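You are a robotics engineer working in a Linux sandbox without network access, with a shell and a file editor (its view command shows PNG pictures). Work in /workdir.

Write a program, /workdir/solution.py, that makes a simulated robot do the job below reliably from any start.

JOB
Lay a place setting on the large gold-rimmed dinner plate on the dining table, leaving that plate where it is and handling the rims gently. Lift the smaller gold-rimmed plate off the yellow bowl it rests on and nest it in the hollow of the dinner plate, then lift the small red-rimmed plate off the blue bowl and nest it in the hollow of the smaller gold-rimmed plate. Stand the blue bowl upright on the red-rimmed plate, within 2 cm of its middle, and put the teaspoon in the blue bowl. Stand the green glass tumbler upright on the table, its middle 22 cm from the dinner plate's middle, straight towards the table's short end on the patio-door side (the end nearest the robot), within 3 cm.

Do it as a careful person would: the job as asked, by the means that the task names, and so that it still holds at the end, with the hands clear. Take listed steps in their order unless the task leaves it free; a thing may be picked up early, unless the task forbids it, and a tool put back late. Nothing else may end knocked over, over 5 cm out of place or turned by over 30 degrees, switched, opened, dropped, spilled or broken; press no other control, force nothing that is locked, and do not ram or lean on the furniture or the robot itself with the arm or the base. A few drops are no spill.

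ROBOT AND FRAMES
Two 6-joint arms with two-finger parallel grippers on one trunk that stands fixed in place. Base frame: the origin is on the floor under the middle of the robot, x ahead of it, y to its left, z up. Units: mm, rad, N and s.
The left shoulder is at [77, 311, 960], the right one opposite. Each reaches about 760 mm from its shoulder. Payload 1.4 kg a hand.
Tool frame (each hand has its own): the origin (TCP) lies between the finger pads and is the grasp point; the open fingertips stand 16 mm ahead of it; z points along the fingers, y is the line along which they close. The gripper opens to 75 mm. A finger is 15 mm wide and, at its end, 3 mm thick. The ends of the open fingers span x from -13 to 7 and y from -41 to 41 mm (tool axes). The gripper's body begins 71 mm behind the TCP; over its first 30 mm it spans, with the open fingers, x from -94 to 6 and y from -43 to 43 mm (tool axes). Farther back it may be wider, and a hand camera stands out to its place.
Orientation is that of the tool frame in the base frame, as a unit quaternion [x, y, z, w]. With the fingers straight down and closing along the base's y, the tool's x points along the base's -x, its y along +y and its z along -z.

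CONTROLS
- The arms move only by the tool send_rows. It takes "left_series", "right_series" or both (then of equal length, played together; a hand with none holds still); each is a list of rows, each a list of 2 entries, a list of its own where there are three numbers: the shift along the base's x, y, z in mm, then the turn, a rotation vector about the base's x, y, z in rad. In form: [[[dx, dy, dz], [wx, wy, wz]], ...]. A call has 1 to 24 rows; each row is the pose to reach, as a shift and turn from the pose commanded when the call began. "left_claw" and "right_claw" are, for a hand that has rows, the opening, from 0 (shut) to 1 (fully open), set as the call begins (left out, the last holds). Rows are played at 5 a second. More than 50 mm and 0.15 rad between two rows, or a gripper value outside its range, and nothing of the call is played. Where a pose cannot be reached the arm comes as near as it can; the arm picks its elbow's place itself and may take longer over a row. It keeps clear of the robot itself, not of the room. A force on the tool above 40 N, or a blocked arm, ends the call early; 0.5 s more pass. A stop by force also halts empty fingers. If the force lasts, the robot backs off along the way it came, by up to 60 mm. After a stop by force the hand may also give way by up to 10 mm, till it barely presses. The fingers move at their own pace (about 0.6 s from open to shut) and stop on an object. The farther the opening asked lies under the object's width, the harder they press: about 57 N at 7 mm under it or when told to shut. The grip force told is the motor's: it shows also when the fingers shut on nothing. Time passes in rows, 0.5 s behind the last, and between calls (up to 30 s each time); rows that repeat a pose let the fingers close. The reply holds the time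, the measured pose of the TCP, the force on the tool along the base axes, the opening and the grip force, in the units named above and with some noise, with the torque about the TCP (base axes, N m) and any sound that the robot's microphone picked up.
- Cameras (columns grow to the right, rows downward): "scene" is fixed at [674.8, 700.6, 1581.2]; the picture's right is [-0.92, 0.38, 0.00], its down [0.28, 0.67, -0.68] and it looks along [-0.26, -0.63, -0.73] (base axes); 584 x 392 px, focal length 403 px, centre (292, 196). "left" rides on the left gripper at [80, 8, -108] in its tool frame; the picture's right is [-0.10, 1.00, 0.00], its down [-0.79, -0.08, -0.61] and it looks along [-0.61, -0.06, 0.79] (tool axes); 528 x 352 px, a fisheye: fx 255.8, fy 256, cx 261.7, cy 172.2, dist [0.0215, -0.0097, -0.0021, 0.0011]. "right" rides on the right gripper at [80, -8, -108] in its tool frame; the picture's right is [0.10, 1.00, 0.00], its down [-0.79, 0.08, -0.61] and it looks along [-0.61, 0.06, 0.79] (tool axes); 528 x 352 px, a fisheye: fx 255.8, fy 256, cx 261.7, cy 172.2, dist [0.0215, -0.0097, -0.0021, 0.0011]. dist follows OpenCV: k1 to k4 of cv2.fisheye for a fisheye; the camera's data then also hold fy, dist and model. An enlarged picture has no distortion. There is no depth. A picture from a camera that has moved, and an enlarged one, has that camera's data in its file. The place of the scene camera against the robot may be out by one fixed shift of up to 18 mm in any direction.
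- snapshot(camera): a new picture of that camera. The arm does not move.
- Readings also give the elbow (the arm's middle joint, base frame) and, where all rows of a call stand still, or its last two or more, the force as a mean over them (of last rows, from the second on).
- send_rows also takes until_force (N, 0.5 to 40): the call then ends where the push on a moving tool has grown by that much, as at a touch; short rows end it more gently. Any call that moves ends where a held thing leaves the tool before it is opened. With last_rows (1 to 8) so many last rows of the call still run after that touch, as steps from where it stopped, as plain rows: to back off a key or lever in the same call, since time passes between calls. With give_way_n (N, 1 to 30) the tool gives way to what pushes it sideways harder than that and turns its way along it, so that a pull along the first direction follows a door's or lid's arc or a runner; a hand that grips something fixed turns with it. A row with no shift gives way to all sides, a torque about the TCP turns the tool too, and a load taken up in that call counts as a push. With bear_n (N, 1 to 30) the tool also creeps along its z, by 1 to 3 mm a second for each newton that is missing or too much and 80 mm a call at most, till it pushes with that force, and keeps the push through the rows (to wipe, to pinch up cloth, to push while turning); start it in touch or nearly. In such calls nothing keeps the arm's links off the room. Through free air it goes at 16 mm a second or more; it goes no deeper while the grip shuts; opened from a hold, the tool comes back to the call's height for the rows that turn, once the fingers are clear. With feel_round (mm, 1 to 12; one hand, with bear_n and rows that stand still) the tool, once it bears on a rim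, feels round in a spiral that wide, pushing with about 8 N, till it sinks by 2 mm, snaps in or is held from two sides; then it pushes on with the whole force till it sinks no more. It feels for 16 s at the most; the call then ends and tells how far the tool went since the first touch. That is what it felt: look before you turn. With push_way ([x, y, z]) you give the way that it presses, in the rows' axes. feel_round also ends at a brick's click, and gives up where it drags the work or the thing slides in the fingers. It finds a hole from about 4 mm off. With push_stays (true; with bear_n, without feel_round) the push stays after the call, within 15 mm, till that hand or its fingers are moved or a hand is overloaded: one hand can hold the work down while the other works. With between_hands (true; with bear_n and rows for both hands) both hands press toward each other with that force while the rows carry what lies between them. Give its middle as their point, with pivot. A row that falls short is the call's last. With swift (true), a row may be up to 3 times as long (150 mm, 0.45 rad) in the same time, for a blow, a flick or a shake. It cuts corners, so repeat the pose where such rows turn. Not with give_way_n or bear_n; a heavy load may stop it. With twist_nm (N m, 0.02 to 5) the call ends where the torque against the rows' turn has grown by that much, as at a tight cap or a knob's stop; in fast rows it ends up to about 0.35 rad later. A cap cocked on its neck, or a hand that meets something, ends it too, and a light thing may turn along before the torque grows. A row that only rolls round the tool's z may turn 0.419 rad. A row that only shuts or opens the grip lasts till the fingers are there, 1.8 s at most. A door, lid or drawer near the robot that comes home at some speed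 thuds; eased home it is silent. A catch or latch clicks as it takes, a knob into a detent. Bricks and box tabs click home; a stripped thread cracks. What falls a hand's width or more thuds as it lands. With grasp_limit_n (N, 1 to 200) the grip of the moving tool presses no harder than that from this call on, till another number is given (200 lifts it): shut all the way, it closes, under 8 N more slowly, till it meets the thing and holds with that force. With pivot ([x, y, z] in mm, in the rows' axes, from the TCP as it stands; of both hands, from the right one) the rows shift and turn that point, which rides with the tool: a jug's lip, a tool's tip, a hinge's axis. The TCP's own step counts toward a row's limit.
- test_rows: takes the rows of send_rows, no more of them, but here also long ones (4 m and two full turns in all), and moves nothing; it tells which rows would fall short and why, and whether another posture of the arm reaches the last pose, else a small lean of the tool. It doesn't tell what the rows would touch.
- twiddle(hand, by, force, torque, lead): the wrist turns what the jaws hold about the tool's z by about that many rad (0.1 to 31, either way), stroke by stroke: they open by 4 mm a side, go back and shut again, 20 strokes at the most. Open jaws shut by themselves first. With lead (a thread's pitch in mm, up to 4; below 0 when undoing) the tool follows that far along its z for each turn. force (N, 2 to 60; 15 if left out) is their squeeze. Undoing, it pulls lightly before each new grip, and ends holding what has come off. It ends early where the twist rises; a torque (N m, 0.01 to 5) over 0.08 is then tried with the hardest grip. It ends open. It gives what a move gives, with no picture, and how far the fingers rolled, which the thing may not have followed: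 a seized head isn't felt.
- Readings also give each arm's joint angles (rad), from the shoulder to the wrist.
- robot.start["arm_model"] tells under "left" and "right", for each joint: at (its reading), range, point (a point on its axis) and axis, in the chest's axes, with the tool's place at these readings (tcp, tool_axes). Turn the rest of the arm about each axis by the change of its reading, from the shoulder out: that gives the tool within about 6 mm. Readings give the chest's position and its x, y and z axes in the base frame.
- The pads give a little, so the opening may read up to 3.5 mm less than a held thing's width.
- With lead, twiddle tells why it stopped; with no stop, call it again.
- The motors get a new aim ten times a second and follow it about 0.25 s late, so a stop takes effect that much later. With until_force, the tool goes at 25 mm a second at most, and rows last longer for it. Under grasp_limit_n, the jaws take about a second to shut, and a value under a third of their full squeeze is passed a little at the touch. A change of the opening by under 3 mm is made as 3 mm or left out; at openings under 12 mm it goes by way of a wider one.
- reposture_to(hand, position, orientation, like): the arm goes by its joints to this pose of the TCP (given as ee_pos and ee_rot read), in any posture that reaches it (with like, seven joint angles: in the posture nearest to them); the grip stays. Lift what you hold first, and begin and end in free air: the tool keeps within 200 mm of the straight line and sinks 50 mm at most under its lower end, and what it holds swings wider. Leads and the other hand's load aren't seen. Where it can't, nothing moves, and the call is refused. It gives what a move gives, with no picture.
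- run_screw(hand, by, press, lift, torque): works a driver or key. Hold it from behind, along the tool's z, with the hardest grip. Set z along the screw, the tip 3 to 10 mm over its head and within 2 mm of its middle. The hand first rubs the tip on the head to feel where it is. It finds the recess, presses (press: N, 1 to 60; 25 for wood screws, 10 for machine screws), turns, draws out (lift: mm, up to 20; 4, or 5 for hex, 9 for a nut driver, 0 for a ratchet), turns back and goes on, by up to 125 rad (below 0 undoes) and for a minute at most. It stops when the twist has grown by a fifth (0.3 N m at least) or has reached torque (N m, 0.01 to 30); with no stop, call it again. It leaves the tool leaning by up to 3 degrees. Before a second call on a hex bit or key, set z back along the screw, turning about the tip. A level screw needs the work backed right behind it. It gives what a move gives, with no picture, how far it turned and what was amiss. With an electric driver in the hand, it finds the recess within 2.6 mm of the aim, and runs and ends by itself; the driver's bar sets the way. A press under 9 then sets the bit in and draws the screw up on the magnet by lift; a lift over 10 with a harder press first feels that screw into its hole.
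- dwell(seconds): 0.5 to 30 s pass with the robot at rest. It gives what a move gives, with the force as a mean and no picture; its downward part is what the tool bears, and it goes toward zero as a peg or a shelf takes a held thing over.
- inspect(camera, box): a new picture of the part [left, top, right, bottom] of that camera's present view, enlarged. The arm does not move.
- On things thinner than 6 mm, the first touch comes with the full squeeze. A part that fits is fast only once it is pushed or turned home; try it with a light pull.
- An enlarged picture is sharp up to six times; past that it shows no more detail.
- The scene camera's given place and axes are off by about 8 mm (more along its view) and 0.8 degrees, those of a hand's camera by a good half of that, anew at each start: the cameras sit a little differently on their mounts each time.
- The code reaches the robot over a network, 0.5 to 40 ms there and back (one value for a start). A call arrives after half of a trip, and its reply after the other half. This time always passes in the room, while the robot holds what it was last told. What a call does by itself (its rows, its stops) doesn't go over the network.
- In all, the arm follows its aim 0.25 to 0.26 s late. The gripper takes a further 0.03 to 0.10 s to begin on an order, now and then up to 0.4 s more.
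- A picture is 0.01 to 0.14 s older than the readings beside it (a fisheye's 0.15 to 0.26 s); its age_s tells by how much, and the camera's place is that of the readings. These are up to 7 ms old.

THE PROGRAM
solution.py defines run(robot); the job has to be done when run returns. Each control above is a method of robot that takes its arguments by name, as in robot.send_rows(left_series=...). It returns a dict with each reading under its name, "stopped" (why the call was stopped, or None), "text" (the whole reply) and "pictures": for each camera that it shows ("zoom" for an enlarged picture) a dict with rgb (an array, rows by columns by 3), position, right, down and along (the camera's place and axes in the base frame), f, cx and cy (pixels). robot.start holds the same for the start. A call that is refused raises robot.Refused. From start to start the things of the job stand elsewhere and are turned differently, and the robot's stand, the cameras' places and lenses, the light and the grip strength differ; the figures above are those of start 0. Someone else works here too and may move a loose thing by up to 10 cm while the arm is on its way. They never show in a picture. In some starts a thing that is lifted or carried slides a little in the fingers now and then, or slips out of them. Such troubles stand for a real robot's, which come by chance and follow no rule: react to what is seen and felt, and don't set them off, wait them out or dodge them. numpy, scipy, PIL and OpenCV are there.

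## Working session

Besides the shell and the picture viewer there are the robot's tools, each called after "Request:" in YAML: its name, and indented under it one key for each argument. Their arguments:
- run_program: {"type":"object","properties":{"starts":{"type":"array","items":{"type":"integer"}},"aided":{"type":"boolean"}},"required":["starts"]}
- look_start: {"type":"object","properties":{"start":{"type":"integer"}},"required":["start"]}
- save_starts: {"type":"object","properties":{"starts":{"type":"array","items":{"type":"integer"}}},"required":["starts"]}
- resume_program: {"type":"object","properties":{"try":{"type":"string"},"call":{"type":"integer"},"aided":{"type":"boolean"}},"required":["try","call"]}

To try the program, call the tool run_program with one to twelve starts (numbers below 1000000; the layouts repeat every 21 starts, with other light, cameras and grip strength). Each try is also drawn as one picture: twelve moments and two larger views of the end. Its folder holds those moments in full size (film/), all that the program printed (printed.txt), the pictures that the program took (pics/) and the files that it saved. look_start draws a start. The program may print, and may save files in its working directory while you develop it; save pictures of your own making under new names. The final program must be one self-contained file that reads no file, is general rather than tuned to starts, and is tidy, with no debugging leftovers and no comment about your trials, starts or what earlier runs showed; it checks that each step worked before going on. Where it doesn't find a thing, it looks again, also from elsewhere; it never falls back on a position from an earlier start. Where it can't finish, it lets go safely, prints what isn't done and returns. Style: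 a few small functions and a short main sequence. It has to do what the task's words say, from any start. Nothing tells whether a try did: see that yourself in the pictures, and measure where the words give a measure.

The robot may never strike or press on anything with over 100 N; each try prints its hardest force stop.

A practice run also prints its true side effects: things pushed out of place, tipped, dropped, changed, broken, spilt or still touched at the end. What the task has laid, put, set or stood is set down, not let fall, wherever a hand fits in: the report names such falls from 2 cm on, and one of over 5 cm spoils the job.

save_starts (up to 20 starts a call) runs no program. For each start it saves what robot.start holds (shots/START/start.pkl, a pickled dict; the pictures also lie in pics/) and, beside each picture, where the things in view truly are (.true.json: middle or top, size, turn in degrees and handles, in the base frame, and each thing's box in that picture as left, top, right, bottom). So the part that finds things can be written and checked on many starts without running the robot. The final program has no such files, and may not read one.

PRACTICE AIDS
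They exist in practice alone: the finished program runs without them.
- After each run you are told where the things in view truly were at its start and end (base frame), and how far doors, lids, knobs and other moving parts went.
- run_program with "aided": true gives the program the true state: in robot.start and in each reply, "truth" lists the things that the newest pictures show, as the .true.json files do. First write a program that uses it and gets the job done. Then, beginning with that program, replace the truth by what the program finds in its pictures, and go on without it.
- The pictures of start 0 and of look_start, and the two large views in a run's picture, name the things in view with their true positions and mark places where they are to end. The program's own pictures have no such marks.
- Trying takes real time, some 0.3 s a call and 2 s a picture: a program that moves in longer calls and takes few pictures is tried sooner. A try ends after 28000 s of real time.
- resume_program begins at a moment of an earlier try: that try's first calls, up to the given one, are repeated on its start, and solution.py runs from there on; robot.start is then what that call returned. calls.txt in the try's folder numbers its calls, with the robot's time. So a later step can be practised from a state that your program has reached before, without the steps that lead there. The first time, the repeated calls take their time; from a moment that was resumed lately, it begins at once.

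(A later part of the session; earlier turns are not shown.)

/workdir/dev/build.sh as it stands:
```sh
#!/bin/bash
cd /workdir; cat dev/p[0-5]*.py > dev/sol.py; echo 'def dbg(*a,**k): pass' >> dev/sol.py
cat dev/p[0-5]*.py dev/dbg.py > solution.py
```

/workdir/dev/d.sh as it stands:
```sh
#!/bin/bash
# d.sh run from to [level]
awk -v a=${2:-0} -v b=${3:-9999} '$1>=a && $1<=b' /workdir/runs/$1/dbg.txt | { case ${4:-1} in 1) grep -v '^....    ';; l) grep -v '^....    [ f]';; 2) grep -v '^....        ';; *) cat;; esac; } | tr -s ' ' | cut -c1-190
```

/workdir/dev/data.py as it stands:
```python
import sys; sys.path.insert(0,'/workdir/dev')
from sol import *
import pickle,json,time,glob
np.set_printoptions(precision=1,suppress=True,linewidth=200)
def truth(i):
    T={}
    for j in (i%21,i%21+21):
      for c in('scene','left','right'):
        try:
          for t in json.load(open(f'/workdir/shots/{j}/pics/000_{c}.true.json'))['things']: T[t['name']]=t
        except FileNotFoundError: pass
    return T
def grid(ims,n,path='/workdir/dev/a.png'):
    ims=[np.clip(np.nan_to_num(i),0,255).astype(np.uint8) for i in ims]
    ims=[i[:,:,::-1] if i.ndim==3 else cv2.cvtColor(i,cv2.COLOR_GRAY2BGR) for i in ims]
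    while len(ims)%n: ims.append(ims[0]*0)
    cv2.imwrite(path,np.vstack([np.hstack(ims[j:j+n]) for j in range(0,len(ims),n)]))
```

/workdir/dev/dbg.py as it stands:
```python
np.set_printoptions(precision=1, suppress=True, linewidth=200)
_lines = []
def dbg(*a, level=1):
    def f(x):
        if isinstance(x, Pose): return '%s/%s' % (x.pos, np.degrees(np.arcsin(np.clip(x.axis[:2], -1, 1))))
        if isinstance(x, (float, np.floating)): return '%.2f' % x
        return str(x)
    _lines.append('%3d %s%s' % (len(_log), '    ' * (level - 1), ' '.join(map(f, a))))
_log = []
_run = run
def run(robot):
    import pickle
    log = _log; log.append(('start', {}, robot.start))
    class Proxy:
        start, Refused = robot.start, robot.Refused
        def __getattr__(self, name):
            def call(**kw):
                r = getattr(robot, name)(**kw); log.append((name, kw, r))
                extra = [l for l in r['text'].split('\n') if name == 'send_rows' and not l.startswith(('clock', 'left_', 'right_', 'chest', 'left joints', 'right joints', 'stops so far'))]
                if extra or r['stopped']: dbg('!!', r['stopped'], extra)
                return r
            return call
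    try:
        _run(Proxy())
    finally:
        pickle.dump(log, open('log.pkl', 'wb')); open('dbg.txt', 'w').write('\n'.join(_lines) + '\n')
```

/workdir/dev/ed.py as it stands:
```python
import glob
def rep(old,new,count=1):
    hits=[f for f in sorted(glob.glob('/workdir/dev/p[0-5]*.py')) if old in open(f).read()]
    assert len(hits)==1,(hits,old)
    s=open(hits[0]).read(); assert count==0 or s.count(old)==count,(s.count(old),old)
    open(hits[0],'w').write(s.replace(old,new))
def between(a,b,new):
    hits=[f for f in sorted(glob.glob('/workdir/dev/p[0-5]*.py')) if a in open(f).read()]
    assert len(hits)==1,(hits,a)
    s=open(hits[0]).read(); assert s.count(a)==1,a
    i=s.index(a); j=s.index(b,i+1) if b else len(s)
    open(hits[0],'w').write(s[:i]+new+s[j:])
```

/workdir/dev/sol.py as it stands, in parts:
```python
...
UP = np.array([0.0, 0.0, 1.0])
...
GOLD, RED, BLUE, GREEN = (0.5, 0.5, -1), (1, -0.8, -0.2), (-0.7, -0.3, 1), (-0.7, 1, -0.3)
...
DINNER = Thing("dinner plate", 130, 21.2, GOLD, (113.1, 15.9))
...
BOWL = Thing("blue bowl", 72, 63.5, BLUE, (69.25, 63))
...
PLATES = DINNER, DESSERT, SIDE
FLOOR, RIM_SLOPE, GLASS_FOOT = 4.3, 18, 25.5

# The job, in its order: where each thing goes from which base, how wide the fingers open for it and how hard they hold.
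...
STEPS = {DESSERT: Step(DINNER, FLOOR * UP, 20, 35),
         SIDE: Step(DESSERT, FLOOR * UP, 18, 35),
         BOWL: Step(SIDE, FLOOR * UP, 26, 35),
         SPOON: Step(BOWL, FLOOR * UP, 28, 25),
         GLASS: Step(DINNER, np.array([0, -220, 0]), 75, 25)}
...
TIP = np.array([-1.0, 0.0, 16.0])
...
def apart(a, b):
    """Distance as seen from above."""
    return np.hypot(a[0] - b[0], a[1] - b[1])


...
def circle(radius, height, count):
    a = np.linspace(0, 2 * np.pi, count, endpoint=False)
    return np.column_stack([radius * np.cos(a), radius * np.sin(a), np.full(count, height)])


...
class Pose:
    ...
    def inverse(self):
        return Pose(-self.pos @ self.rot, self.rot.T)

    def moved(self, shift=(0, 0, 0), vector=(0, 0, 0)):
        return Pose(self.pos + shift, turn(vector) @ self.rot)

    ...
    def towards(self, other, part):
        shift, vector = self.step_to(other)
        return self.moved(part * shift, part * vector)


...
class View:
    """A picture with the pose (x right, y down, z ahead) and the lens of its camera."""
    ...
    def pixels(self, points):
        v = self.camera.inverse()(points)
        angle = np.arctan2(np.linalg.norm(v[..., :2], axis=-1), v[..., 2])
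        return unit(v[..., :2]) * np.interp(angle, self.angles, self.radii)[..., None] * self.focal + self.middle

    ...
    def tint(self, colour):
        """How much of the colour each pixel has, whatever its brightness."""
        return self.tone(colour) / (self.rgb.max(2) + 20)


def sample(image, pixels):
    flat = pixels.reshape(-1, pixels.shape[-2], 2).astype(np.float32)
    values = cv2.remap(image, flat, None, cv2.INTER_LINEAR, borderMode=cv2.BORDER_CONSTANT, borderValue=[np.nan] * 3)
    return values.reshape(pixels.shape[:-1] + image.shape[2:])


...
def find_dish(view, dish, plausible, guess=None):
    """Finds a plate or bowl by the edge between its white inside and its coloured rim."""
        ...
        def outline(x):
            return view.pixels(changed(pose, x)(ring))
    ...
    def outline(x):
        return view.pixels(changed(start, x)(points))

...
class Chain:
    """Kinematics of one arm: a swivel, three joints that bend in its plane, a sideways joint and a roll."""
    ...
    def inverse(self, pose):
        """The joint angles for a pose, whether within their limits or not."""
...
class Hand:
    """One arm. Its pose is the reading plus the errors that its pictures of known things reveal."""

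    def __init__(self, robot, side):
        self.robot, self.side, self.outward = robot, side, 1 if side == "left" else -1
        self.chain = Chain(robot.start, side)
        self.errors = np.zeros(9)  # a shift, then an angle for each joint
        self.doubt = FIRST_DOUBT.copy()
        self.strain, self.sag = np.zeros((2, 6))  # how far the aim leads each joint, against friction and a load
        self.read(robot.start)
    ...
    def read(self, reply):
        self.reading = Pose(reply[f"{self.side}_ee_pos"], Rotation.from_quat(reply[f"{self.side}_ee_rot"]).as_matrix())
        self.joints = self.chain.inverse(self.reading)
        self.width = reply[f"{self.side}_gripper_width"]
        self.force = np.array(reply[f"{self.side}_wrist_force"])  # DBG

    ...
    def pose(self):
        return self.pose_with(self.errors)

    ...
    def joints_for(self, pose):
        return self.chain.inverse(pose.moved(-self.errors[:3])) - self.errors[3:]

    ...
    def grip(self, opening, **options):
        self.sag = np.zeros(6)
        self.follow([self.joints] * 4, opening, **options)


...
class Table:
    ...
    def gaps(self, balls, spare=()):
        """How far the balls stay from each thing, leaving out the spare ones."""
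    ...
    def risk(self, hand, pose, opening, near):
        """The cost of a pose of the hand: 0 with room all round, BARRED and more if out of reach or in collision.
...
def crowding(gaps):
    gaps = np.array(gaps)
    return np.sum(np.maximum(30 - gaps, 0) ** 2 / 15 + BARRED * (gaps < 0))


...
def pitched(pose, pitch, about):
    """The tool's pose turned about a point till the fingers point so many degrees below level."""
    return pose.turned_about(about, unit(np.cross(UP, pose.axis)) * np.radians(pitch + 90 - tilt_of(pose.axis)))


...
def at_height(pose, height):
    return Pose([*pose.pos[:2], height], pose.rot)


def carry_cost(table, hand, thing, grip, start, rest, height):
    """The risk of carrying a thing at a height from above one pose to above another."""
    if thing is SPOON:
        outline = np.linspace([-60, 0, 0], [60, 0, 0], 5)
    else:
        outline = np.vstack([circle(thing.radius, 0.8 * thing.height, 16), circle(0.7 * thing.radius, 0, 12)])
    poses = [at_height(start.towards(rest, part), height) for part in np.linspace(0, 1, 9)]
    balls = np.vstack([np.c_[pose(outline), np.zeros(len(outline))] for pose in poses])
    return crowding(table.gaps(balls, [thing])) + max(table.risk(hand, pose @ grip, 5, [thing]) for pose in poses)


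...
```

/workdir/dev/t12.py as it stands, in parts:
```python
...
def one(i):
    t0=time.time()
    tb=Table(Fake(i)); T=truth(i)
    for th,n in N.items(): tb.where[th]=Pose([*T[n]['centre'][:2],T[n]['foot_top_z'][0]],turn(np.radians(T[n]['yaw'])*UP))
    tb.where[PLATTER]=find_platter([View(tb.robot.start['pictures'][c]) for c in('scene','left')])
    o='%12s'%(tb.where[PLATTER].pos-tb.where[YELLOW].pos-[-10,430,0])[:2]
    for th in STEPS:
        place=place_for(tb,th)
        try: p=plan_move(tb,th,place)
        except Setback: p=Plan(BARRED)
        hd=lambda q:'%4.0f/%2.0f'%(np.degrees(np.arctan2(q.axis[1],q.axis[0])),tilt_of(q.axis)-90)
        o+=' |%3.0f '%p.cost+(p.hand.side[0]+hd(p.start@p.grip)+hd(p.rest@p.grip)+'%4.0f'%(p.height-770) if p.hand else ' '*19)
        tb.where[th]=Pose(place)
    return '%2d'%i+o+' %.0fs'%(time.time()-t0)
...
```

View /workdir/dev/a.png

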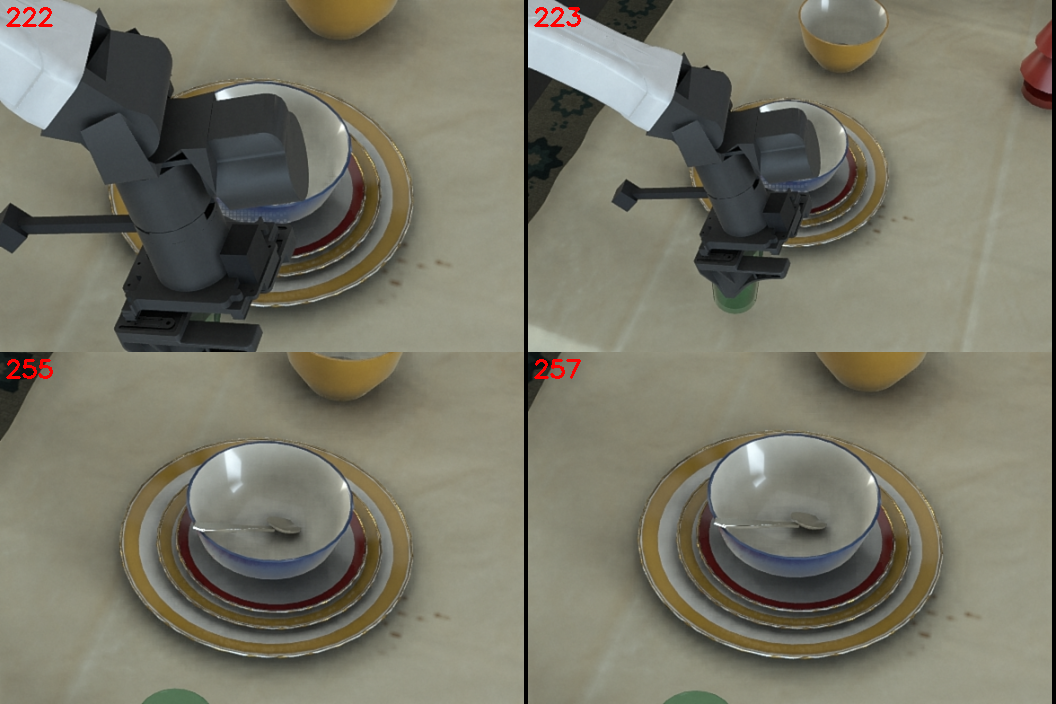

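```bash
cd /workdir && for r in 008_start4 009_start20; do echo == $r; dev/d.sh $r 0 999 1 | grep -E "held|SETBACK| (shut|lift|over|low|touch|open) (spoon|tumbler)" | sed 's/held.*tip/held tip/' | cut -c1-110; done; ls runs/009_start20; cat runs/009_start20/printed.txt | head -20
```

```text
== 008_start4
 52 held tip [23.7 2.1 -5.1]
 60 held tip [21.2 3.4 0.6]
 63 held tip [21.7 3.8 -0.5]
100 held tip [15.2 8.7 -1.4]
105 held tip [15.7 6.6 -5.3]
109 held tip [16.2 5.5 -5.9]
145 held tip [ 12.4 2.3 -16.5]
150 held tip [ 10.5 3. -16.3]
153 held tip [ 11. 0.9 -16. ]
188 shut spoon [299 57 774 1 -68] tip [288.1 52.3 775.6] pitch 80.30 w 7.10 F [-1.2 -0.6 3.7]
190 lift spoon [298 57 894 1 -68] tip [287.5 53.1 896.5] pitch 80.27 w 7.10 F [ 1.9 2.5 -1.5]
193 over spoon [530 -41 901 36 -88] tip [510.6 -48.8 890. ] pitch 45.39 w 7.10 F [-5.7 -1.1 -1.3]
197 low spoon [533 -45 849 36 -88] tip [511.1 -47.4 837.1] pitch 45.10 w 7.10 F [5. 1.4 1.7]
201 touch spoon [531 -46 834 36 -89] tip [508.9 -48.2 821.8] pitch 45.17 w 7.10 F [ 1. -0.2 1.9]
203 open spoon [533 -53 821 35 -91] tip [508.8 -48.1 821.1] pitch 45.09 w 28.10 F [-3.3 -0.9 1.3]
224 shut tumbler [ 305 -136 813 1 -107] tip [ 285.8 -112.5 813.9] pitch 69.95 w 55.20 F [ 0.4 -0.5 0.9]
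227 lift tumbler [ 299 -140 825 0 -111] tip [ 287. -112.9 845.4] pitch 70.15 w 54.70 F [ 0.1 1.5 -2.9]
230 over tumbler [ 521 -305 824 1 -111] tip [ 505.5 -283.9 844.4] pitch 70.23 w 54.70 F [-8.2 0.5 -2. ]
236 low tumbler [ 523 -305 813 1 -111] tip [ 507.6 -282. 832.8] pitch 69.59 w 54.60 F [-2. -0.8 7.6]
243 touch tumbler [ 524 -304 813 2 -112] tip [ 509.8 -282.1 830.4] pitch 69.08 w 54.50 F [-3. -0.3 21.3]
== 009_start20
 54 held tip [26.1 -0.8 -5.9]
 56 !! stopped in row 7 (left hand): the held thing left the tool; the commanded pose is now the measured one 
 56 SETBACK stopped in row 7 (left hand): the held thing left the tool; the commanded pose is now the measured
 89 SETBACK the smaller gold-rimmed plate is not in the fingers
124 held tip [22. -7.5 -3. ]
133 held tip [ 20.3 -10. -4.3]
137 held tip [ 20.9 -11.7 -4.5]
172 held tip [15.2 -1.5 -5.1]
178 held tip [15.1 -1.7 -6.2]
182 held tip [14.6 -1.6 -5.1]
219 held tip [ 10.7 -7.4 -21.1]
224 held tip [ 11.1 -8.4 -19.8]
226 held tip [ 11.8 -8.8 -19.1]
265 shut spoon [419 208 773 0 63] tip [435.4 224.8 772.5] pitch 70.19 w 7.90 F [-2.1 -0.1 3.7]
267 lift spoon [427 206 900 1 63] tip [441.4 226. 900.6] pitch 69.76 w 7.90 F [ 5.7 -1.1 0.6]
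270 over spoon [597 -90 897 54 59] tip [614.5 -79. 892.4] pitch 50.14 w 7.90 F [ 9.5 -4.4 0.4]
275 low spoon [ 594 -100 850 53 59] tip [613.3 -77.7 842.3] pitch 51.19 w 7.90 F [-3.6 1.6 0.9]
279 touch spoon [ 597 -102 847 55 58] tip [616.2 -79. 838.7] pitch 49.84 w 7.90 F [-6.9 3.1 1.9]
281 open spoon [ 602 -101 822 35 60] tip [620.3 -81.1 846.1] pitch 48.24 w 27.70 F [ 0.1 -0.9 1.9]
304 shut tumbler [ 331 -292 813 0 136] tip [ 347.6 -284.6 812.1] pitch 70.18 w 56.10 F [-3. -0.2 0.3]
306 lift tumbler [ 328 -292 843 1 136] tip [ 344.9 -283.2 842.3] pitch 70.65 w 56.10 F [-0.3 -0.8 -3.4]
309 over tumbler [ 602 -295 820 2 137] tip [ 619.3 -288.8 839.5] pitch 70.72 w 57.90 F [-8.6 0.4 -1.4]
314 low tumbler [ 604 -294 817 2 137] tip [ 621.7 -288. 837.1] pitch 70.02 w 57.90 F [-7.7 0.6 -2.8]
318 touch tumbler [ 607 -294 813 1 137] tip [ 625.5 -286.7 832.6] pitch 68.76 w 57.90 F [-12.8 -0.1 0.6]
320 open tumbler [ 607 -295 813 0 137] tip [ 627.4 -287.1 831.3] pitch 68.52 w 74.80 F [-1.9 0.1 1.2]
calls.txt
dbg.txt
film
film.png
log.pkl
pics
printed.txt
solution.py
Setback with the smaller gold-rimmed plate: stopped in row 7 (left hand): the held thing left the tool; the commanded pose is now the measured one
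Setback with the smaller gold-rimmed plate: the smaller gold-rimmed plate is not in the fingers
The place is laid.
```

```bash
cd /workdir && cat runs/010_start20/solution.py | head -40; cat runs/010_start20/printed.txt | cut -c1-200 | head -30; ls runs/010_start20/pics | head
```

```text
import numpy as np
def run(robot):
    def show(r):
        print(r['clock'], r['left_ee_pos'], r['left_gripper_width'], r['left_grip_force'], [(t['centre'], t['tilt']) for t in r['truth'] if 'dessert' in t['name'] or 'latte' in t['name']], r['stopped'])
    for k in range(12):
        r = robot.send_rows(left_series=[[[0, -7, 0], [0, 0, 0]], [[1, -18, 0], [0, 0, 0]]]); show(r)
        if r['stopped']: break
68.8 [511.0, 219.4, 899.4] 4.0 32.2 [([590.0, 197.0, 875.0], 20), ([581.0, 220.0, 810.0], 0)] None
69.8 [511.7, 205.3, 901.8] 4.0 31.6 [([590.0, 191.0, 876.0], 21), ([581.0, 220.0, 810.0], 0)] None
70.7 [513.3, 187.6, 901.7] 4.0 32.7 [([592.0, 177.0, 874.0], 22), ([581.0, 220.0, 810.0], 0)] None
71.6 [513.2, 166.5, 902.4] 4.2 32.9 [([591.0, 156.0, 872.0], 24), ([581.0, 220.0, 810.0], 0)] None
72.5 [513.2, 150.7, 902.8] 4.2 32.7 [([590.0, 140.0, 871.0], 25), ([581.0, 220.0, 810.0], 0)] None
73.7 [518.1, 129.7, 915.6] 0.0 43.0 [([578.0, 51.0, 798.0], 17), ([581.0, 221.0, 810.0], 0)] stopped in row 2 (left hand): the held thing left the tool; the commanded pose is now the measured onels: cannot access 'runs/010_start20/pics': No such file or directory
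```

```bash
cd /workdir/dev && cp -r /workdir/dev /tmp/dev_bak1 && python3 - <<'E'
from ed import *
rep('''def carry_cost(table''','''def aloft(thing, pose, grip, height):
    """The tool's pose with the thing held at a height over a pose. A plate leans back into the fingers."""
    tool = at_height(pose, height) @ grip
    return pitched(tool, CARRY_PITCH, tool(TIP)).moved(-8 * UP) if thing in PLATES else tool


def carry_cost(table''')
rep('''    poses = [at_height(start.towards(rest, part), height) for part in np.linspace(0, 1, 9)]
    balls = np.vstack([np.c_[pose(outline), np.zeros(len(outline))] for pose in poses])
    return crowding(table.gaps(balls, [thing])) + max(table.risk(hand, pose @ grip, 5, [thing]) for pose in poses)
''','''    way = [aloft(thing, start.towards(rest, part), grip, height) for part in np.linspace(0, 1, 9)]
    balls = np.vstack([np.c_[(tool @ grip.inverse())(outline), np.zeros(len(outline))] for tool in way])
    leverage = max(np.cos(hand.joints_for(tool)[4]) for tool in way) * thing.radius * (thing in PLATES)
    return crowding(table.gaps(balls, [thing])) + max(table.risk(hand, tool, 5, [thing]) for tool in way) + (leverage / 40) ** 4
''')
rep("FLOOR, RIM_SLOPE, GLASS_FOOT = 4.3, 18, 25.5","FLOOR, RIM_SLOPE, GLASS_FOOT = 4.3, 18, 25.5\nCARRY_PITCH = -8")
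s=open('t12.py').read()
s=s.replace("+'%4.0f'%(p.height-770) if","+'%4.0f'%(p.height-770)+(''.join('%4.0f'%np.degrees(p.hand.joints_for(aloft(th,q,p.grip,p.height))[4]) for q in (p.start,p.rest)) if th in PLATES else '') if").replace("for th in STEPS:","for th in list(STEPS)[:int(sys.argv[1]) if sys.argv[1:] else 5]:")
open('t12.py','w').write(s)
E
cd ..; dev/build.sh; python3 dev/t12.py 2; python3 - <<'E'
import sys; sys.path.insert(0,'/workdir/dev')
from data import *
c=Chain(pickle.load(open('/workdir/shots/0/start.pkl','rb')),'left'); print(np.degrees(c.limits), c.links, c.knuckle, c.base, c.shoulder)
E
```

```text
 0 [  0. -10.] | 58 r  70/18   0/18 111 -21  50 | 35 l -70/18 -40/18 166  38  27 4s
 1 [  0. -10.] | 62 r  60/18   0/18 131  -6  57 | 59 l -60/18   0/18 166  15 -49 3s
 2 [-10. -10.] | 56 r  30/18 -10/18 191  32  59 | 44 l -60/18 -40/18 166  15  15 4s
 3 [-10.   0.] |1000                     |1000                     3s
 4 [-20.   0.] |1000                     | 35 l -80/18 -60/18 166  42  38 2s
 5   [60.  0.] | 51 r  80/18  60/18 191 -42 -35 |1000                     2s
 6 [-40.   0.] |1000                     |1000                     3s
 7 [  0. -30.] | 49 l  30/18  10/18 191 -60 -61 | 37 l -70/18 -50/18 146  36  37 4s
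 8 [-30.   0.] | 69 r  50/18 -10/18 191   5  66 | 50 l -80/18   0/18 166  40 -56 3s
 9 [ 10. -10.] | 57 r  70/18  10/18 111 -21  41 | 42 l -60/18  10/18 166  15 -56 4s
10 [  0. -10.] | 54 r  30/18   0/18 191  32  58 | 62 l -80/18   0/18 166  36 -58 3s
11 [ 30. -80.] |1000                     |1000                     3s
12     [0. 0.] |1000                     |1000                     3s
13 [-30. -10.] | 83 r  70/18  20/18 191 -21  35 |105 l -20/18   0/18 166 -44 -52 3s
14   [10. 10.] | 67 r  50/18   0/18 191  10  56 | 60 l -70/18   0/18 166  21 -52 4s
15   [70. 50.] |100 r  90/18  70/18 191 -51 -46 |1000                     3s
16[ 150. -130.] | 64 r  50/18   0/18 191  10  60 | 82 l -70/18   0/18 166  21 -56 3s
17 [-10.  30.] | 63 r  50/18   0/18 191   5  59 | 67 l -70/18  10/18 166  26 -67 3s
18 [-10.   0.] | 66 r  50/18   0/18 191   5  59 | 66 l -40/18   0/18 166 -19 -56 3s
19 [-10. -10.] | 62 r  70/18   0/18 151 -21  60 | 78 l -70/18  10/18 166  30 -63 3s
20[-100. -100.] | 44 r  30/18 -10/18 171  27  55 | 36 l -60/18 -50/18 126  19  28 4s
[[-148.   -88.   -11.8  -88.   -88.  -118. ]
 [ 173.   118.   161.2   88.    88.   118. ]] [264.  252.3  73.9] [ -44.    -0.1 -166.3] [ 59.8 300.1 960. ] 20.024984394500773
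```

```bash
cd /workdir; for p in 0 5; do sed -i "s/^CARRY_PITCH = .*/CARRY_PITCH = $p/" dev/p0_head.py; dev/build.sh; python3 dev/t12.py 2 | cut -c1-2,15-200 > /tmp/o$p; done; paste /tmp/o0 /tmp/o5
```

```text
 0 | 11 l  40/18  10/18 131 -71 -60 | 28 l -70/18 -40/18 106  38  27 3s	 0 |  9 l  30/18  10/18 131 -58 -60 | 28 l -70/18 -40/18 106  38  27 3s
 1 | 16 l  40/18   0/18 151 -71 -50 | 30 r -30/18 -10/18 166  73  69 3s	 1 | 13 l  30/18   0/18 131 -58 -50 | 26 r -30/18 -10/18 126  72  68 3s
 2 | 11 l  30/18  10/18 171 -73 -68 | 13 r -40/18 -20/18 166  71  71 3s	 2 |  7 l  30/18  10/18 131 -72 -68 |  9 r -30/18 -20/18 126  59  70 3s
 3 | 22 l  30/18   0/18 191 -72 -70 | 44 l -40/18   0/18 166 -25 -69 4s	 3 | 18 l  30/18   0/18 151 -71 -69 | 32 l -80/18 -50/18 146  44  33 3s
 4 | 39 l  30/18 -30/18 151 -73 -22 | 26 l -80/18 -60/18 106  43  39 2s	 4 | 36 l  20/18 -30/18 131 -60 -22 | 26 l -80/18 -60/18 106  43  39 2s
 5 | 27 l -30/18 -40/18 191  65  39 | 14 r  50/18  70/18 146 -71 -49 2s	 5 | 22 l -30/18 -40/18 151  64  38 | 14 r  50/18  70/18 146 -70 -49 1s
 6 | 15 l  20/18   0/18 191 -67 -73 | 20 r -40/18 -10/18 166  76  74 2s	 6 | 11 l  20/18   0/18 151 -67 -72 | 14 r -40/18 -10/18 126  75  74 2s
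 7 |  8 l  30/18  10/18 131 -62 -63 | 20 r -40/18 -20/18 146  74  71 4s	 7 |  8 l  30/18  10/18 131 -61 -62 | 18 r -40/18 -20/18 126  73  70 4s
 8 | 13 l  30/18   0/18 151 -66 -58 | 31 l -80/18 -50/18 126  47  35 3s	 8 | 10 l  30/18   0/18 131 -66 -57 | 30 l -80/18 -50/18 106  47  35 3s
 9 |  8 l  40/18  20/18 131 -71 -69 | 32 r  40/18  30/18 166 -59   1 4s	 9 |  7 l  40/18  20/18 131 -70 -69 | 30 r  40/18  30/18 146 -58   1 3s
10 |  7 l  30/18  10/18 131 -73 -72 | 30 r  40/18  70/18 166 -74 -64 3s	10 |  6 l  30/18  10/18 131 -72 -71 | 29 r  40/18  70/18 146 -73 -64 3s
11 | 19 l  30/18   0/18 191 -72 -68 | 29 l -90/18 -60/18 166  56  45 3s	11 | 15 l  30/18   0/18 151 -71 -68 | 23 l -90/18 -60/18 106  56  44 3s
12 | 17 l  30/18   0/18 171 -73 -68 | 33 r -40/18   0/18 166  71  67 4s	12 | 15 l  30/18   0/18 151 -72 -68 | 23 r  40/18  50/18 166 -73 -34 3s
13 | 25 l  40/18 -10/18 171 -71 -39 | 35 l -80/18 -40/18 166  51  30 2s	13 | 23 l  30/18 -10/18 131 -58 -39 | 29 l -80/18 -40/18 126  51  30 2s
14 | 14 l  30/18  10/18 191 -72 -66 | 20 r -30/18 -10/18 166  72  68 4s	14 |  8 l  30/18  10/18 131 -71 -66 | 13 r -20/18 -10/18 146  59  68 3s
15 | 16 l  30/18  10/18 191 -64 -75 | 25 r  50/18  70/18 166 -74 -46 2s	15 | 11 l  30/18  10/18 151 -63 -74 | 22 r  50/18  70/18 146 -73 -46 2s
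16] | 23 l  30/18 -10/18 191 -72 -44 | 41 l -70/18 -10/18 146  22 -43 4s	16] | 19 l  20/18 -10/18 151 -59 -44 | 27 r  40/18  40/18 146 -70 -16 3s
17 | 10 l  30/18  10/18 151 -66 -69 | 37 l -70/18 -40/18 166  34  24 4s	17 |  7 l  30/18  10/18 131 -66 -68 | 31 r  40/18  20/18 146 -66  19 4s
18 | 10 l  30/18  10/18 151 -66 -70 | 15 r -40/18 -10/18 106  78  71 4s	18 |  7 l  30/18  10/18 131 -66 -70 | 12 r -40/18 -10/18 106  77  70 4s
19 | 10 l  40/18  10/18 131 -71 -65 | 33 l -70/18 -40/18 166  38  30 3s	19 |  8 l  40/18  10/18 131 -70 -65 | 29 l -70/18 -40/18 126  38  30 3s
20] | 10 l  20/18   0/18 131 -55 -56 | 17 r -50/18 -20/18 106  78  67 3s	20] | 10 l  20/18   0/18 131 -55 -55 | 14 r -50/18 -20/18 106  77  67 3s
```

```bash
cd /workdir; sed -n 44,56p runs/009_start20/calls.txt | cut -c1-150; cat > solution.py <<'E'
import numpy as np
def run(robot):
    def show(r):
        q=r['left_ee_rot']; from scipy.spatial.transform import Rotation
        R=Rotation.from_quat(q).as_matrix(); d=[t for t in r['truth'] if 'dessert' in t['name']]
        print(r['clock'], r['left_ee_pos'], 'pitch %.0f'%np.degrees(-np.arcsin(R[2,2])), r['left_gripper_width'], r['left_grip_force'], [(t['centre'], t['tilt'], ((np.array(t['centre'])-r['left_ee_pos'])@R).round()) for t in d], r['stopped'])
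    ax=-np.array([np.sin(np.radians(10)),np.cos(np.radians(10)),0])
    def move(shift,deg,n):
        r=robot.send_rows(left_series=[[list(np.array(shift)*p), list(ax*np.radians(deg)*p)] for p in np.linspace(0,1,n+1)[1:]]); show(r); return r['stopped']
    move([0,0,0],0,1)
    for k in range(3):
        if move([4,0,20],8,6): return
    for k in range(7):
        if move([0,-36,0],0,3): break
E
```

```text
44 59.3 s send_rows
45 59.3 s snapshot
46 61.2 s send_rows
47 61.2 s snapshot
48 62.6 s send_rows
49 63.7 s send_rows
50 64.9 s send_rows
51 66.0 s send_rows
52 66.0 s snapshot
53 66.0 s inspect
54 67.3 s send_rows
55 69.5 s send_rows
56 70.8 s send_rows
```

Request:
resume_program:
  try: "009_start20"
  call: 47
  aided: true

```text
start 20: the program ran to its end; ended at 75 s after 11 calls; force stops 0; side effects: china plate is still touched; picture: runs/011_start20/film.png
truly, at the start (base frame, mm): gold rimmed dessert plate middle [580.0, 220.0, 859.0], turned -180.0 degrees; gold rimmed dinner plate middle [604.0, -78.0, 781.0], turned 180.0 degrees; holiday side plate middle [580.0, -309.0, 834.0], turned -180.0 degrees; blue cereal bowl middle [580.0, -310.0, 802.0], turned -180.0 degrees; green juice tumbler middle [331.0, -292.0, 813.0], turned 136.0 degrees; teaspoon middle [425.0, 205.0, 773.0], turned 64.0 degrees; yellow latte bowl middle [580.0, 220.0, 810.0], turned -180.0 degrees; pewter centerpiece dish middle [570.0, 650.0, 810.0], turned -180.0 degrees
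truly, at the end (base frame, mm): gold rimmed dessert plate middle [584.0, -14.0, 851.0], turned -174.0 degrees; gold rimmed dinner plate middle [604.0, -78.0, 781.0], turned 180.0 degrees; holiday side plate middle [580.0, -309.0, 834.0], turned -180.0 degrees; blue cereal bowl middle [580.0, -310.0, 802.0], turned -180.0 degrees; green juice tumbler middle [331.0, -292.0, 813.0], turned 136.0 degrees; teaspoon middle [425.0, 205.0, 773.0], turned 64.0 degrees; yellow latte bowl middle [580.0, 220.0, 810.0], turned 180.0 degrees
62.0 [501.5, 246.0, 849.7] pitch 22 2.9 34.6 [([582.0, 226.0, 862.0], 4, array([-3., 43., 72.]))] None
63.9 [499.0, 245.8, 848.2] pitch 19 2.9 34.2 [([579.0, 226.0, 864.0], 6, array([-3., 42., 73.]))] None
65.7 [499.4, 246.7, 847.2] pitch 17 2.9 34.2 [([579.0, 226.0, 866.0], 7, array([-4., 42., 73.]))] None
66.8 [499.5, 246.9, 847.3] pitch 17 2.9 34.5 [([579.0, 226.0, 866.0], 7, array([-4., 42., 73.]))] None
67.9 [498.3, 212.9, 847.8] pitch 17 2.9 33.8 [([577.0, 193.0, 866.0], 7, array([-2., 41., 72.]))] None
69.6 [505.2, 177.3, 864.5] pitch 13 5.1 30.4 [([586.0, 165.0, 864.0], 6, array([ 3., 18., 80.]))] None
70.7 [505.1, 143.6, 863.1] pitch 13 4.8 29.4 [([586.0, 131.0, 862.0], 6, array([ 3., 18., 80.]))] None
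71.8 [504.5, 108.8, 858.5] pitch 14 4.8 29.2 [([585.0, 95.0, 855.0], 7, array([ 2., 17., 80.]))] None
73.0 [503.8, 71.3, 857.9] pitch 14 5.3 31.5 [([583.0, 58.0, 850.0], 10, array([ 3., 12., 80.]))] None
74.1 [503.9, 36.9, 857.4] pitch 14 5.3 31.6 [([583.0, 23.0, 849.0], 10, array([ 2., 11., 80.]))] None
75.2 [504.9, -0.2, 860.2] pitch 13 5.3 31.3 [([584.0, -14.0, 851.0], 9, array([ 2., 10., 80.]))] None
```

```bash
cd /workdir; cat > solution.py <<'E'
import numpy as np
def run(robot):
    def show(r):
        q=r['left_ee_rot']; from scipy.spatial.transform import Rotation
        R=Rotation.from_quat(q).as_matrix(); d=[t for t in r['truth'] if 'dessert' in t['name']]
        extra = [l for l in r['text'].split('\n') if not l.startswith(('clock', 'left_', 'right_', 'chest', 'left joints', 'right joints','stops so'))]
        print(r['clock'], r['left_ee_pos'], 'p%.0f'%np.degrees(-np.arcsin(R[2,2])), r['left_gripper_width'], r['left_grip_force'], *[(int(t['centre'][2]), t['tilt'], ((np.array(t['centre'])-r['left_ee_pos'])@R).round().tolist()) for t in d], r['left_wrist_force'][2], *extra)
    ax=-np.array([np.sin(np.radians(10)),np.cos(np.radians(10)),0])
    def move(shift,deg,n,**k):
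        r=robot.send_rows(left_series=[[list(np.array(shift)*p), list(ax*np.radians(deg)*p)] for p in np.linspace(0,1,n+1)[1:]],**k); show(r); return r['stopped']
    move([0,0,0],0,3,left_claw=0,grasp_limit_n=200)
    for k in range(4):
        if move([6,0,28],5,8): return
    for k in range(7):
        if move([0,-36,0],0,3): break
E
```

```text
(no output)
```

Request:
resume_program:
  try: "009_start20"
  call: 47
  aided: true

```text
start 20: the program ran to its end; ended at 79 s after 12 calls; force stops 0; side effects: china plate is still touched; picture: runs/012_start20/film.png
truly, at the start (base frame, mm): gold rimmed dessert plate middle [580.0, 220.0, 859.0], turned -180.0 degrees; gold rimmed dinner plate middle [604.0, -78.0, 781.0], turned 180.0 degrees; holiday side plate middle [580.0, -309.0, 834.0], turned -180.0 degrees; blue cereal bowl middle [580.0, -310.0, 802.0], turned -180.0 degrees; green juice tumbler middle [331.0, -292.0, 813.0], turned 136.0 degrees; teaspoon middle [425.0, 205.0, 773.0], turned 64.0 degrees; yellow latte bowl middle [580.0, 220.0, 810.0], turned -180.0 degrees; pewter centerpiece dish middle [570.0, 650.0, 810.0], turned -180.0 degrees
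truly, at the end (base frame, mm): gold rimmed dessert plate middle [600.0, -24.0, 948.0], turned -179.0 degrees; gold rimmed dinner plate middle [604.0, -78.0, 781.0], turned 180.0 degrees; holiday side plate middle [580.0, -309.0, 834.0], turned -180.0 degrees; blue cereal bowl middle [580.0, -310.0, 802.0], turned -180.0 degrees; green juice tumbler middle [331.0, -292.0, 813.0], turned 136.0 degrees; teaspoon middle [425.0, 205.0, 773.0], turned 64.0 degrees; yellow latte bowl middle [580.0, 220.0, 810.0], turned 180.0 degrees
62.4 [501.4, 246.4, 849.5] p22 2.6 56.5 (862, 4, [-3.0, 43.0, 72.0]) 2.8
64.7 [499.1, 246.3, 851.9] p22 2.6 56.1 (863, 4, [-4.0, 41.0, 72.0]) 1.6
67.0 [498.5, 245.1, 856.2] p22 2.6 56.0 (865, 4, [-4.0, 39.0, 73.0]) -1.1
69.1 [510.6, 244.6, 895.8] p14 8.8 1.0 (877, 19, [-9.0, 1.0, 80.0]) -5.0
71.2 [511.8, 245.6, 900.5] p14 2.6 55.8 (919, 8, [-7.0, 39.0, 78.0]) -6.5
72.4 [515.6, 210.8, 915.0] p11 2.6 55.9 (939, 10, [-4.0, 40.0, 78.0]) -2.0
73.5 [516.7, 176.8, 915.7] p11 2.6 56.3 (939, 10, [-4.0, 39.0, 78.0]) 1.0
74.6 [517.8, 143.3, 918.1] p10 2.6 55.5 (942, 10, [-3.0, 39.0, 78.0]) -0.1
75.8 [517.8, 105.6, 920.6] p10 2.6 55.5 (945, 11, [-3.0, 39.0, 77.0]) -0.8
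76.9 [518.3, 70.8, 921.0] p9 2.6 55.7 (945, 11, [-3.0, 38.0, 77.0]) 0.3
78.0 [518.7, 33.9, 923.6] p9 2.6 55.4 (947, 11, [-3.0, 37.0, 77.0]) 0.1
79.2 [520.7, -1.8, 924.5] p8 2.6 56.0 (948, 11, [-3.0, 36.0, 78.0]) -0.9
```

```bash
cd /workdir && cat > dev/t20.py <<'E'
from data import *
import sol
log=pickle.load(open('runs/009_start17/log.pkl','rb'))
v0=View(log[257][2]['pictures']['zoom']); 
d=find_dish(v0,DINNER,lambda p:abs(p.pos[2]-770)<45); print(d.pose.pos,d.seen)
v=View(log[222][2]['pictures']['zoom'])
fo=sol.fit_outline
def f(outline,x,spread,found,normals,good,slack):
    r=fo(outline,x,spread,found,normals,good,slack); print(r[0][:3],np.degrees(r[0][3:]),r[1],good.mean()); ims.append((found,good,outline(r[0]))); return r
sol.fit_outline=f; ims=[]
s=find_dish(v,DINNER,lambda p:apart(p.pos,d.pose.pos)<25 and abs(p.pos[2]-d.pose.pos[2])<30,d.pose); print(s.seen)
out=[]
for found,good,o in (ims[-4],ims[-1]):
    im=np.repeat(np.clip(128+300*v.tint(GOLD),0,255)[...,None],3,2).astype(np.uint8).copy()
    for p,g in zip(found,good): cv2.circle(im,tuple(int(a) for a in p),2,(0,255,0) if g else (255,0,0),-1)
    cv2.polylines(im,[np.int32(o)],True,(0,0,255)); out.append(im)
grid(out,2)
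E
dev/build.sh; python3 dev/t20.py
```

```text
[520.9  15.4 788.9] 0.8
[  2.3 -10.3  11.1] [-3.4 -0.3] 0.5416666666666666 0.6916666666666667
[  3.2 -14.9  15.3] [-4.5 -0.3] 0.44166666666666665 0.5666666666666667
[  3.7 -18.   18.3] [-4.8 -0.7] 0.39166666666666666 0.4666666666666667
[  3.7 -17.7  17.5] [-4.9 -1. ] 0.39166666666666666 0.4666666666666667
[  4.1 -40.6  47.6] [-2.3  1.2] 0.4083333333333333 0.44166666666666665
[  4.9 -49.2  57.9] [-2.7  1.6] 0.475 0.525
[  5.2 -51.3  60.1] [-2.9  1.5] 0.425 0.48333333333333334
[  5.3 -51.7  60.6] [-3.   1.5] 0.425 0.48333333333333334
[  2.2 -24.8  30.3] [-0.8  1.5] 0.48333333333333334 0.5083333333333333
[  2.8 -30.1  36.5] [-1.3  1.8] 0.475 0.55
[  3.1 -31.5  37.8] [-1.4  1.6] 0.425 0.48333333333333334
[  3.1 -31.5  37.8] [-1.4  1.6] 0.425 0.49166666666666664
0
```

View /workdir/dev/a.png

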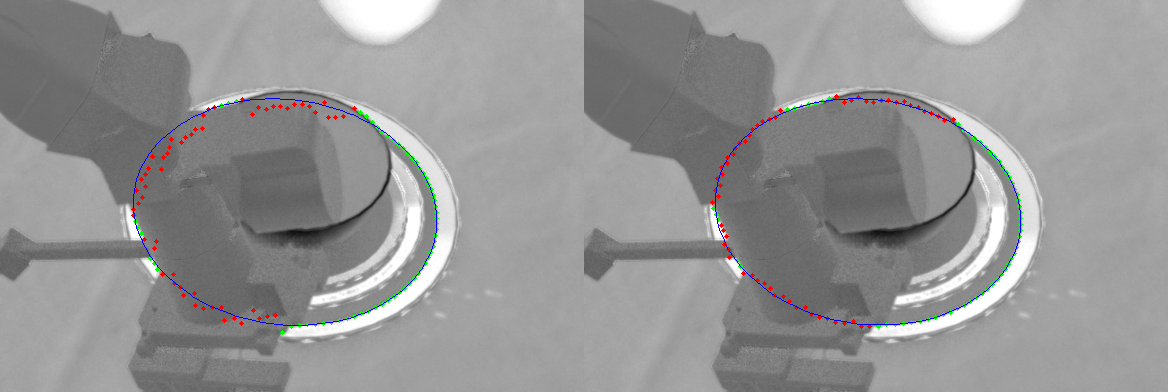

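```bash
cd /workdir && python3 - <<'E'
import glob,re,collections,numpy as np
H=collections.defaultdict(list)
for f in glob.glob('runs/00[89]*/dbg.txt'):
    for l in open(f):
        m=re.match(r'\s*\d+\s+find (.*?) (\[.*\]|None) ([\d.]+)$',l)
        if m: H[m[1]].append(float(m[3]))
for k,v in H.items(): print('%28s'%k,np.histogram(v,[0,.01,.2,.3,.35,.4,.45,.5,.55,.6,.65,.7,.8,.9,1.01])[0])
print([0,.01,.2,.3,.35,.4,.45,.5,.55,.6,.65,.7,.8,.9,1.01])
E
for r in runs/009*; do echo $r $(grep "find yellow" $r/dbg.txt | awk '{print $NF}' | head -12 | tr '\n' ' '); done
```

```text
                dinner plate [10  1  0  1  1  1  4  3  1  5  8 23 28 92]
   smaller gold-rimmed plate [  4   2   0   0   1   0   0   0   2   4   1   8   9 175]
            red-rimmed plate [  0   0   0   0   0   1   0   1   2   8   9  19  14 114]
               green tumbler [ 4  6  2  0  0  0  2  0  2  6  4  7 17 63]
                 yellow bowl [ 9  9  0  0  0  0  0  0  0  0  0  0  1 32]
                   blue bowl [ 0  0  0  0  0  0  0  0  0  3  5  5 23 64]
                    teaspoon [0 0 0 1 5 4 1 3 3 8 4 7 3 0]
[0, 0.01, 0.2, 0.3, 0.35, 0.4, 0.45, 0.5, 0.55, 0.6, 0.65, 0.7, 0.8, 0.9, 1.01]
runs/009_start0 0.89 0.90 0.91 0.91 0.90 0.91 0.91
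runs/009_start11 1.00 1.00 1.00 1.00
runs/009_start17 1.00 1.00 1.00 1.00 1.00 1.00
runs/009_start20 0 0.07 0.00 0.00 0.08 0.00 0.00 0.06 0.03 0.00 0.15 0.00
runs/009_start5 0.92 0.93 0.92 0.92
runs/009_start8 0.95 0.93 0.94 0.93
```

```bash
cd /workdir && cat > dev/t21.py <<'E'
from data import *
ims=[]
for run in sorted(glob.glob('runs/00[789]*')):
    log=pickle.load(open(run+'/log.pkl','rb')); res={}
    for i,(n,k,r) in list(enumerate(log))[::-1]:
        if n!='inspect': continue
        T={t['name']:t for t in r['truth']}
        if 'blue cereal bowl' not in T or 'gold rimmed dinner plate' not in T: continue
        b=np.array(T['blue cereal bowl']['centre'])
        if apart(b,T['gold rimmed dinner plate']['centre'])>25 or k['box'][2]-k['box'][0]>115: continue
        has='teaspoon' in T and apart(T['teaspoon']['centre'],b)<50 and T['teaspoon']['centre'][2]<835
        if len(res.get(has,[]))>2: continue
        v=View(r['pictures']['zoom']); s=find_dish(v,BOWL,lambda p:apart(p.pos,b)<60 and abs(p.pos[2]-783)<45)
        if s.seen<0.9: continue
        t=np.arange(-70,71); g=np.dstack([*np.meshgrid(t,t),np.full((141,141),BOWL.height)])
        im=sample(cv2.GaussianBlur(v.rgb.mean(2),(0,0),1),v.pixels(s.pose(g))).astype(np.uint8)
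        d=im/cv2.medianBlur(im,31); m=np.hypot(g[...,0],g[...,1])<62
        res.setdefault(has,[]).append([int(((d<th)&m).sum()) for th in (.9,.85,.8)])
        if len(res[has])==1: ims.append(np.vstack([im,255*((d<.85)&m)]))
    print(run,res)
grid(ims,8)
E
python3 dev/t21.py
```

```text
runs/007_start2 {True: [[596, 396, 287]], np.False_: [[0, 0, 0]]}
runs/008_start0 {}
runs/008_start13 {True: [[814, 371, 229], [815, 360, 227]], np.False_: [[0, 0, 0], [0, 0, 0], [2, 0, 0]]}
runs/008_start4 {True: [[483, 290, 217], [485, 278, 214]], np.False_: [[0, 0, 0], [0, 0, 0], [0, 0, 0]]}
runs/009_start0 {}
runs/009_start11 {}
runs/009_start17 {True: [[708, 449, 336], [697, 446, 335], [704, 450, 339]], np.False_: [[0, 0, 0], [0, 0, 0], [0, 0, 0]]}
runs/009_start20 {True: [[1282, 888, 640], [1265, 854, 629]], np.False_: [[0, 0, 0], [0, 0, 0], [0, 0, 0]]}
runs/009_start5 {True: [[625, 426, 304], [638, 445, 310]], np.False_: [[0, 0, 0], [0, 0, 0], [0, 0, 0]]}
runs/009_start8 {}
```

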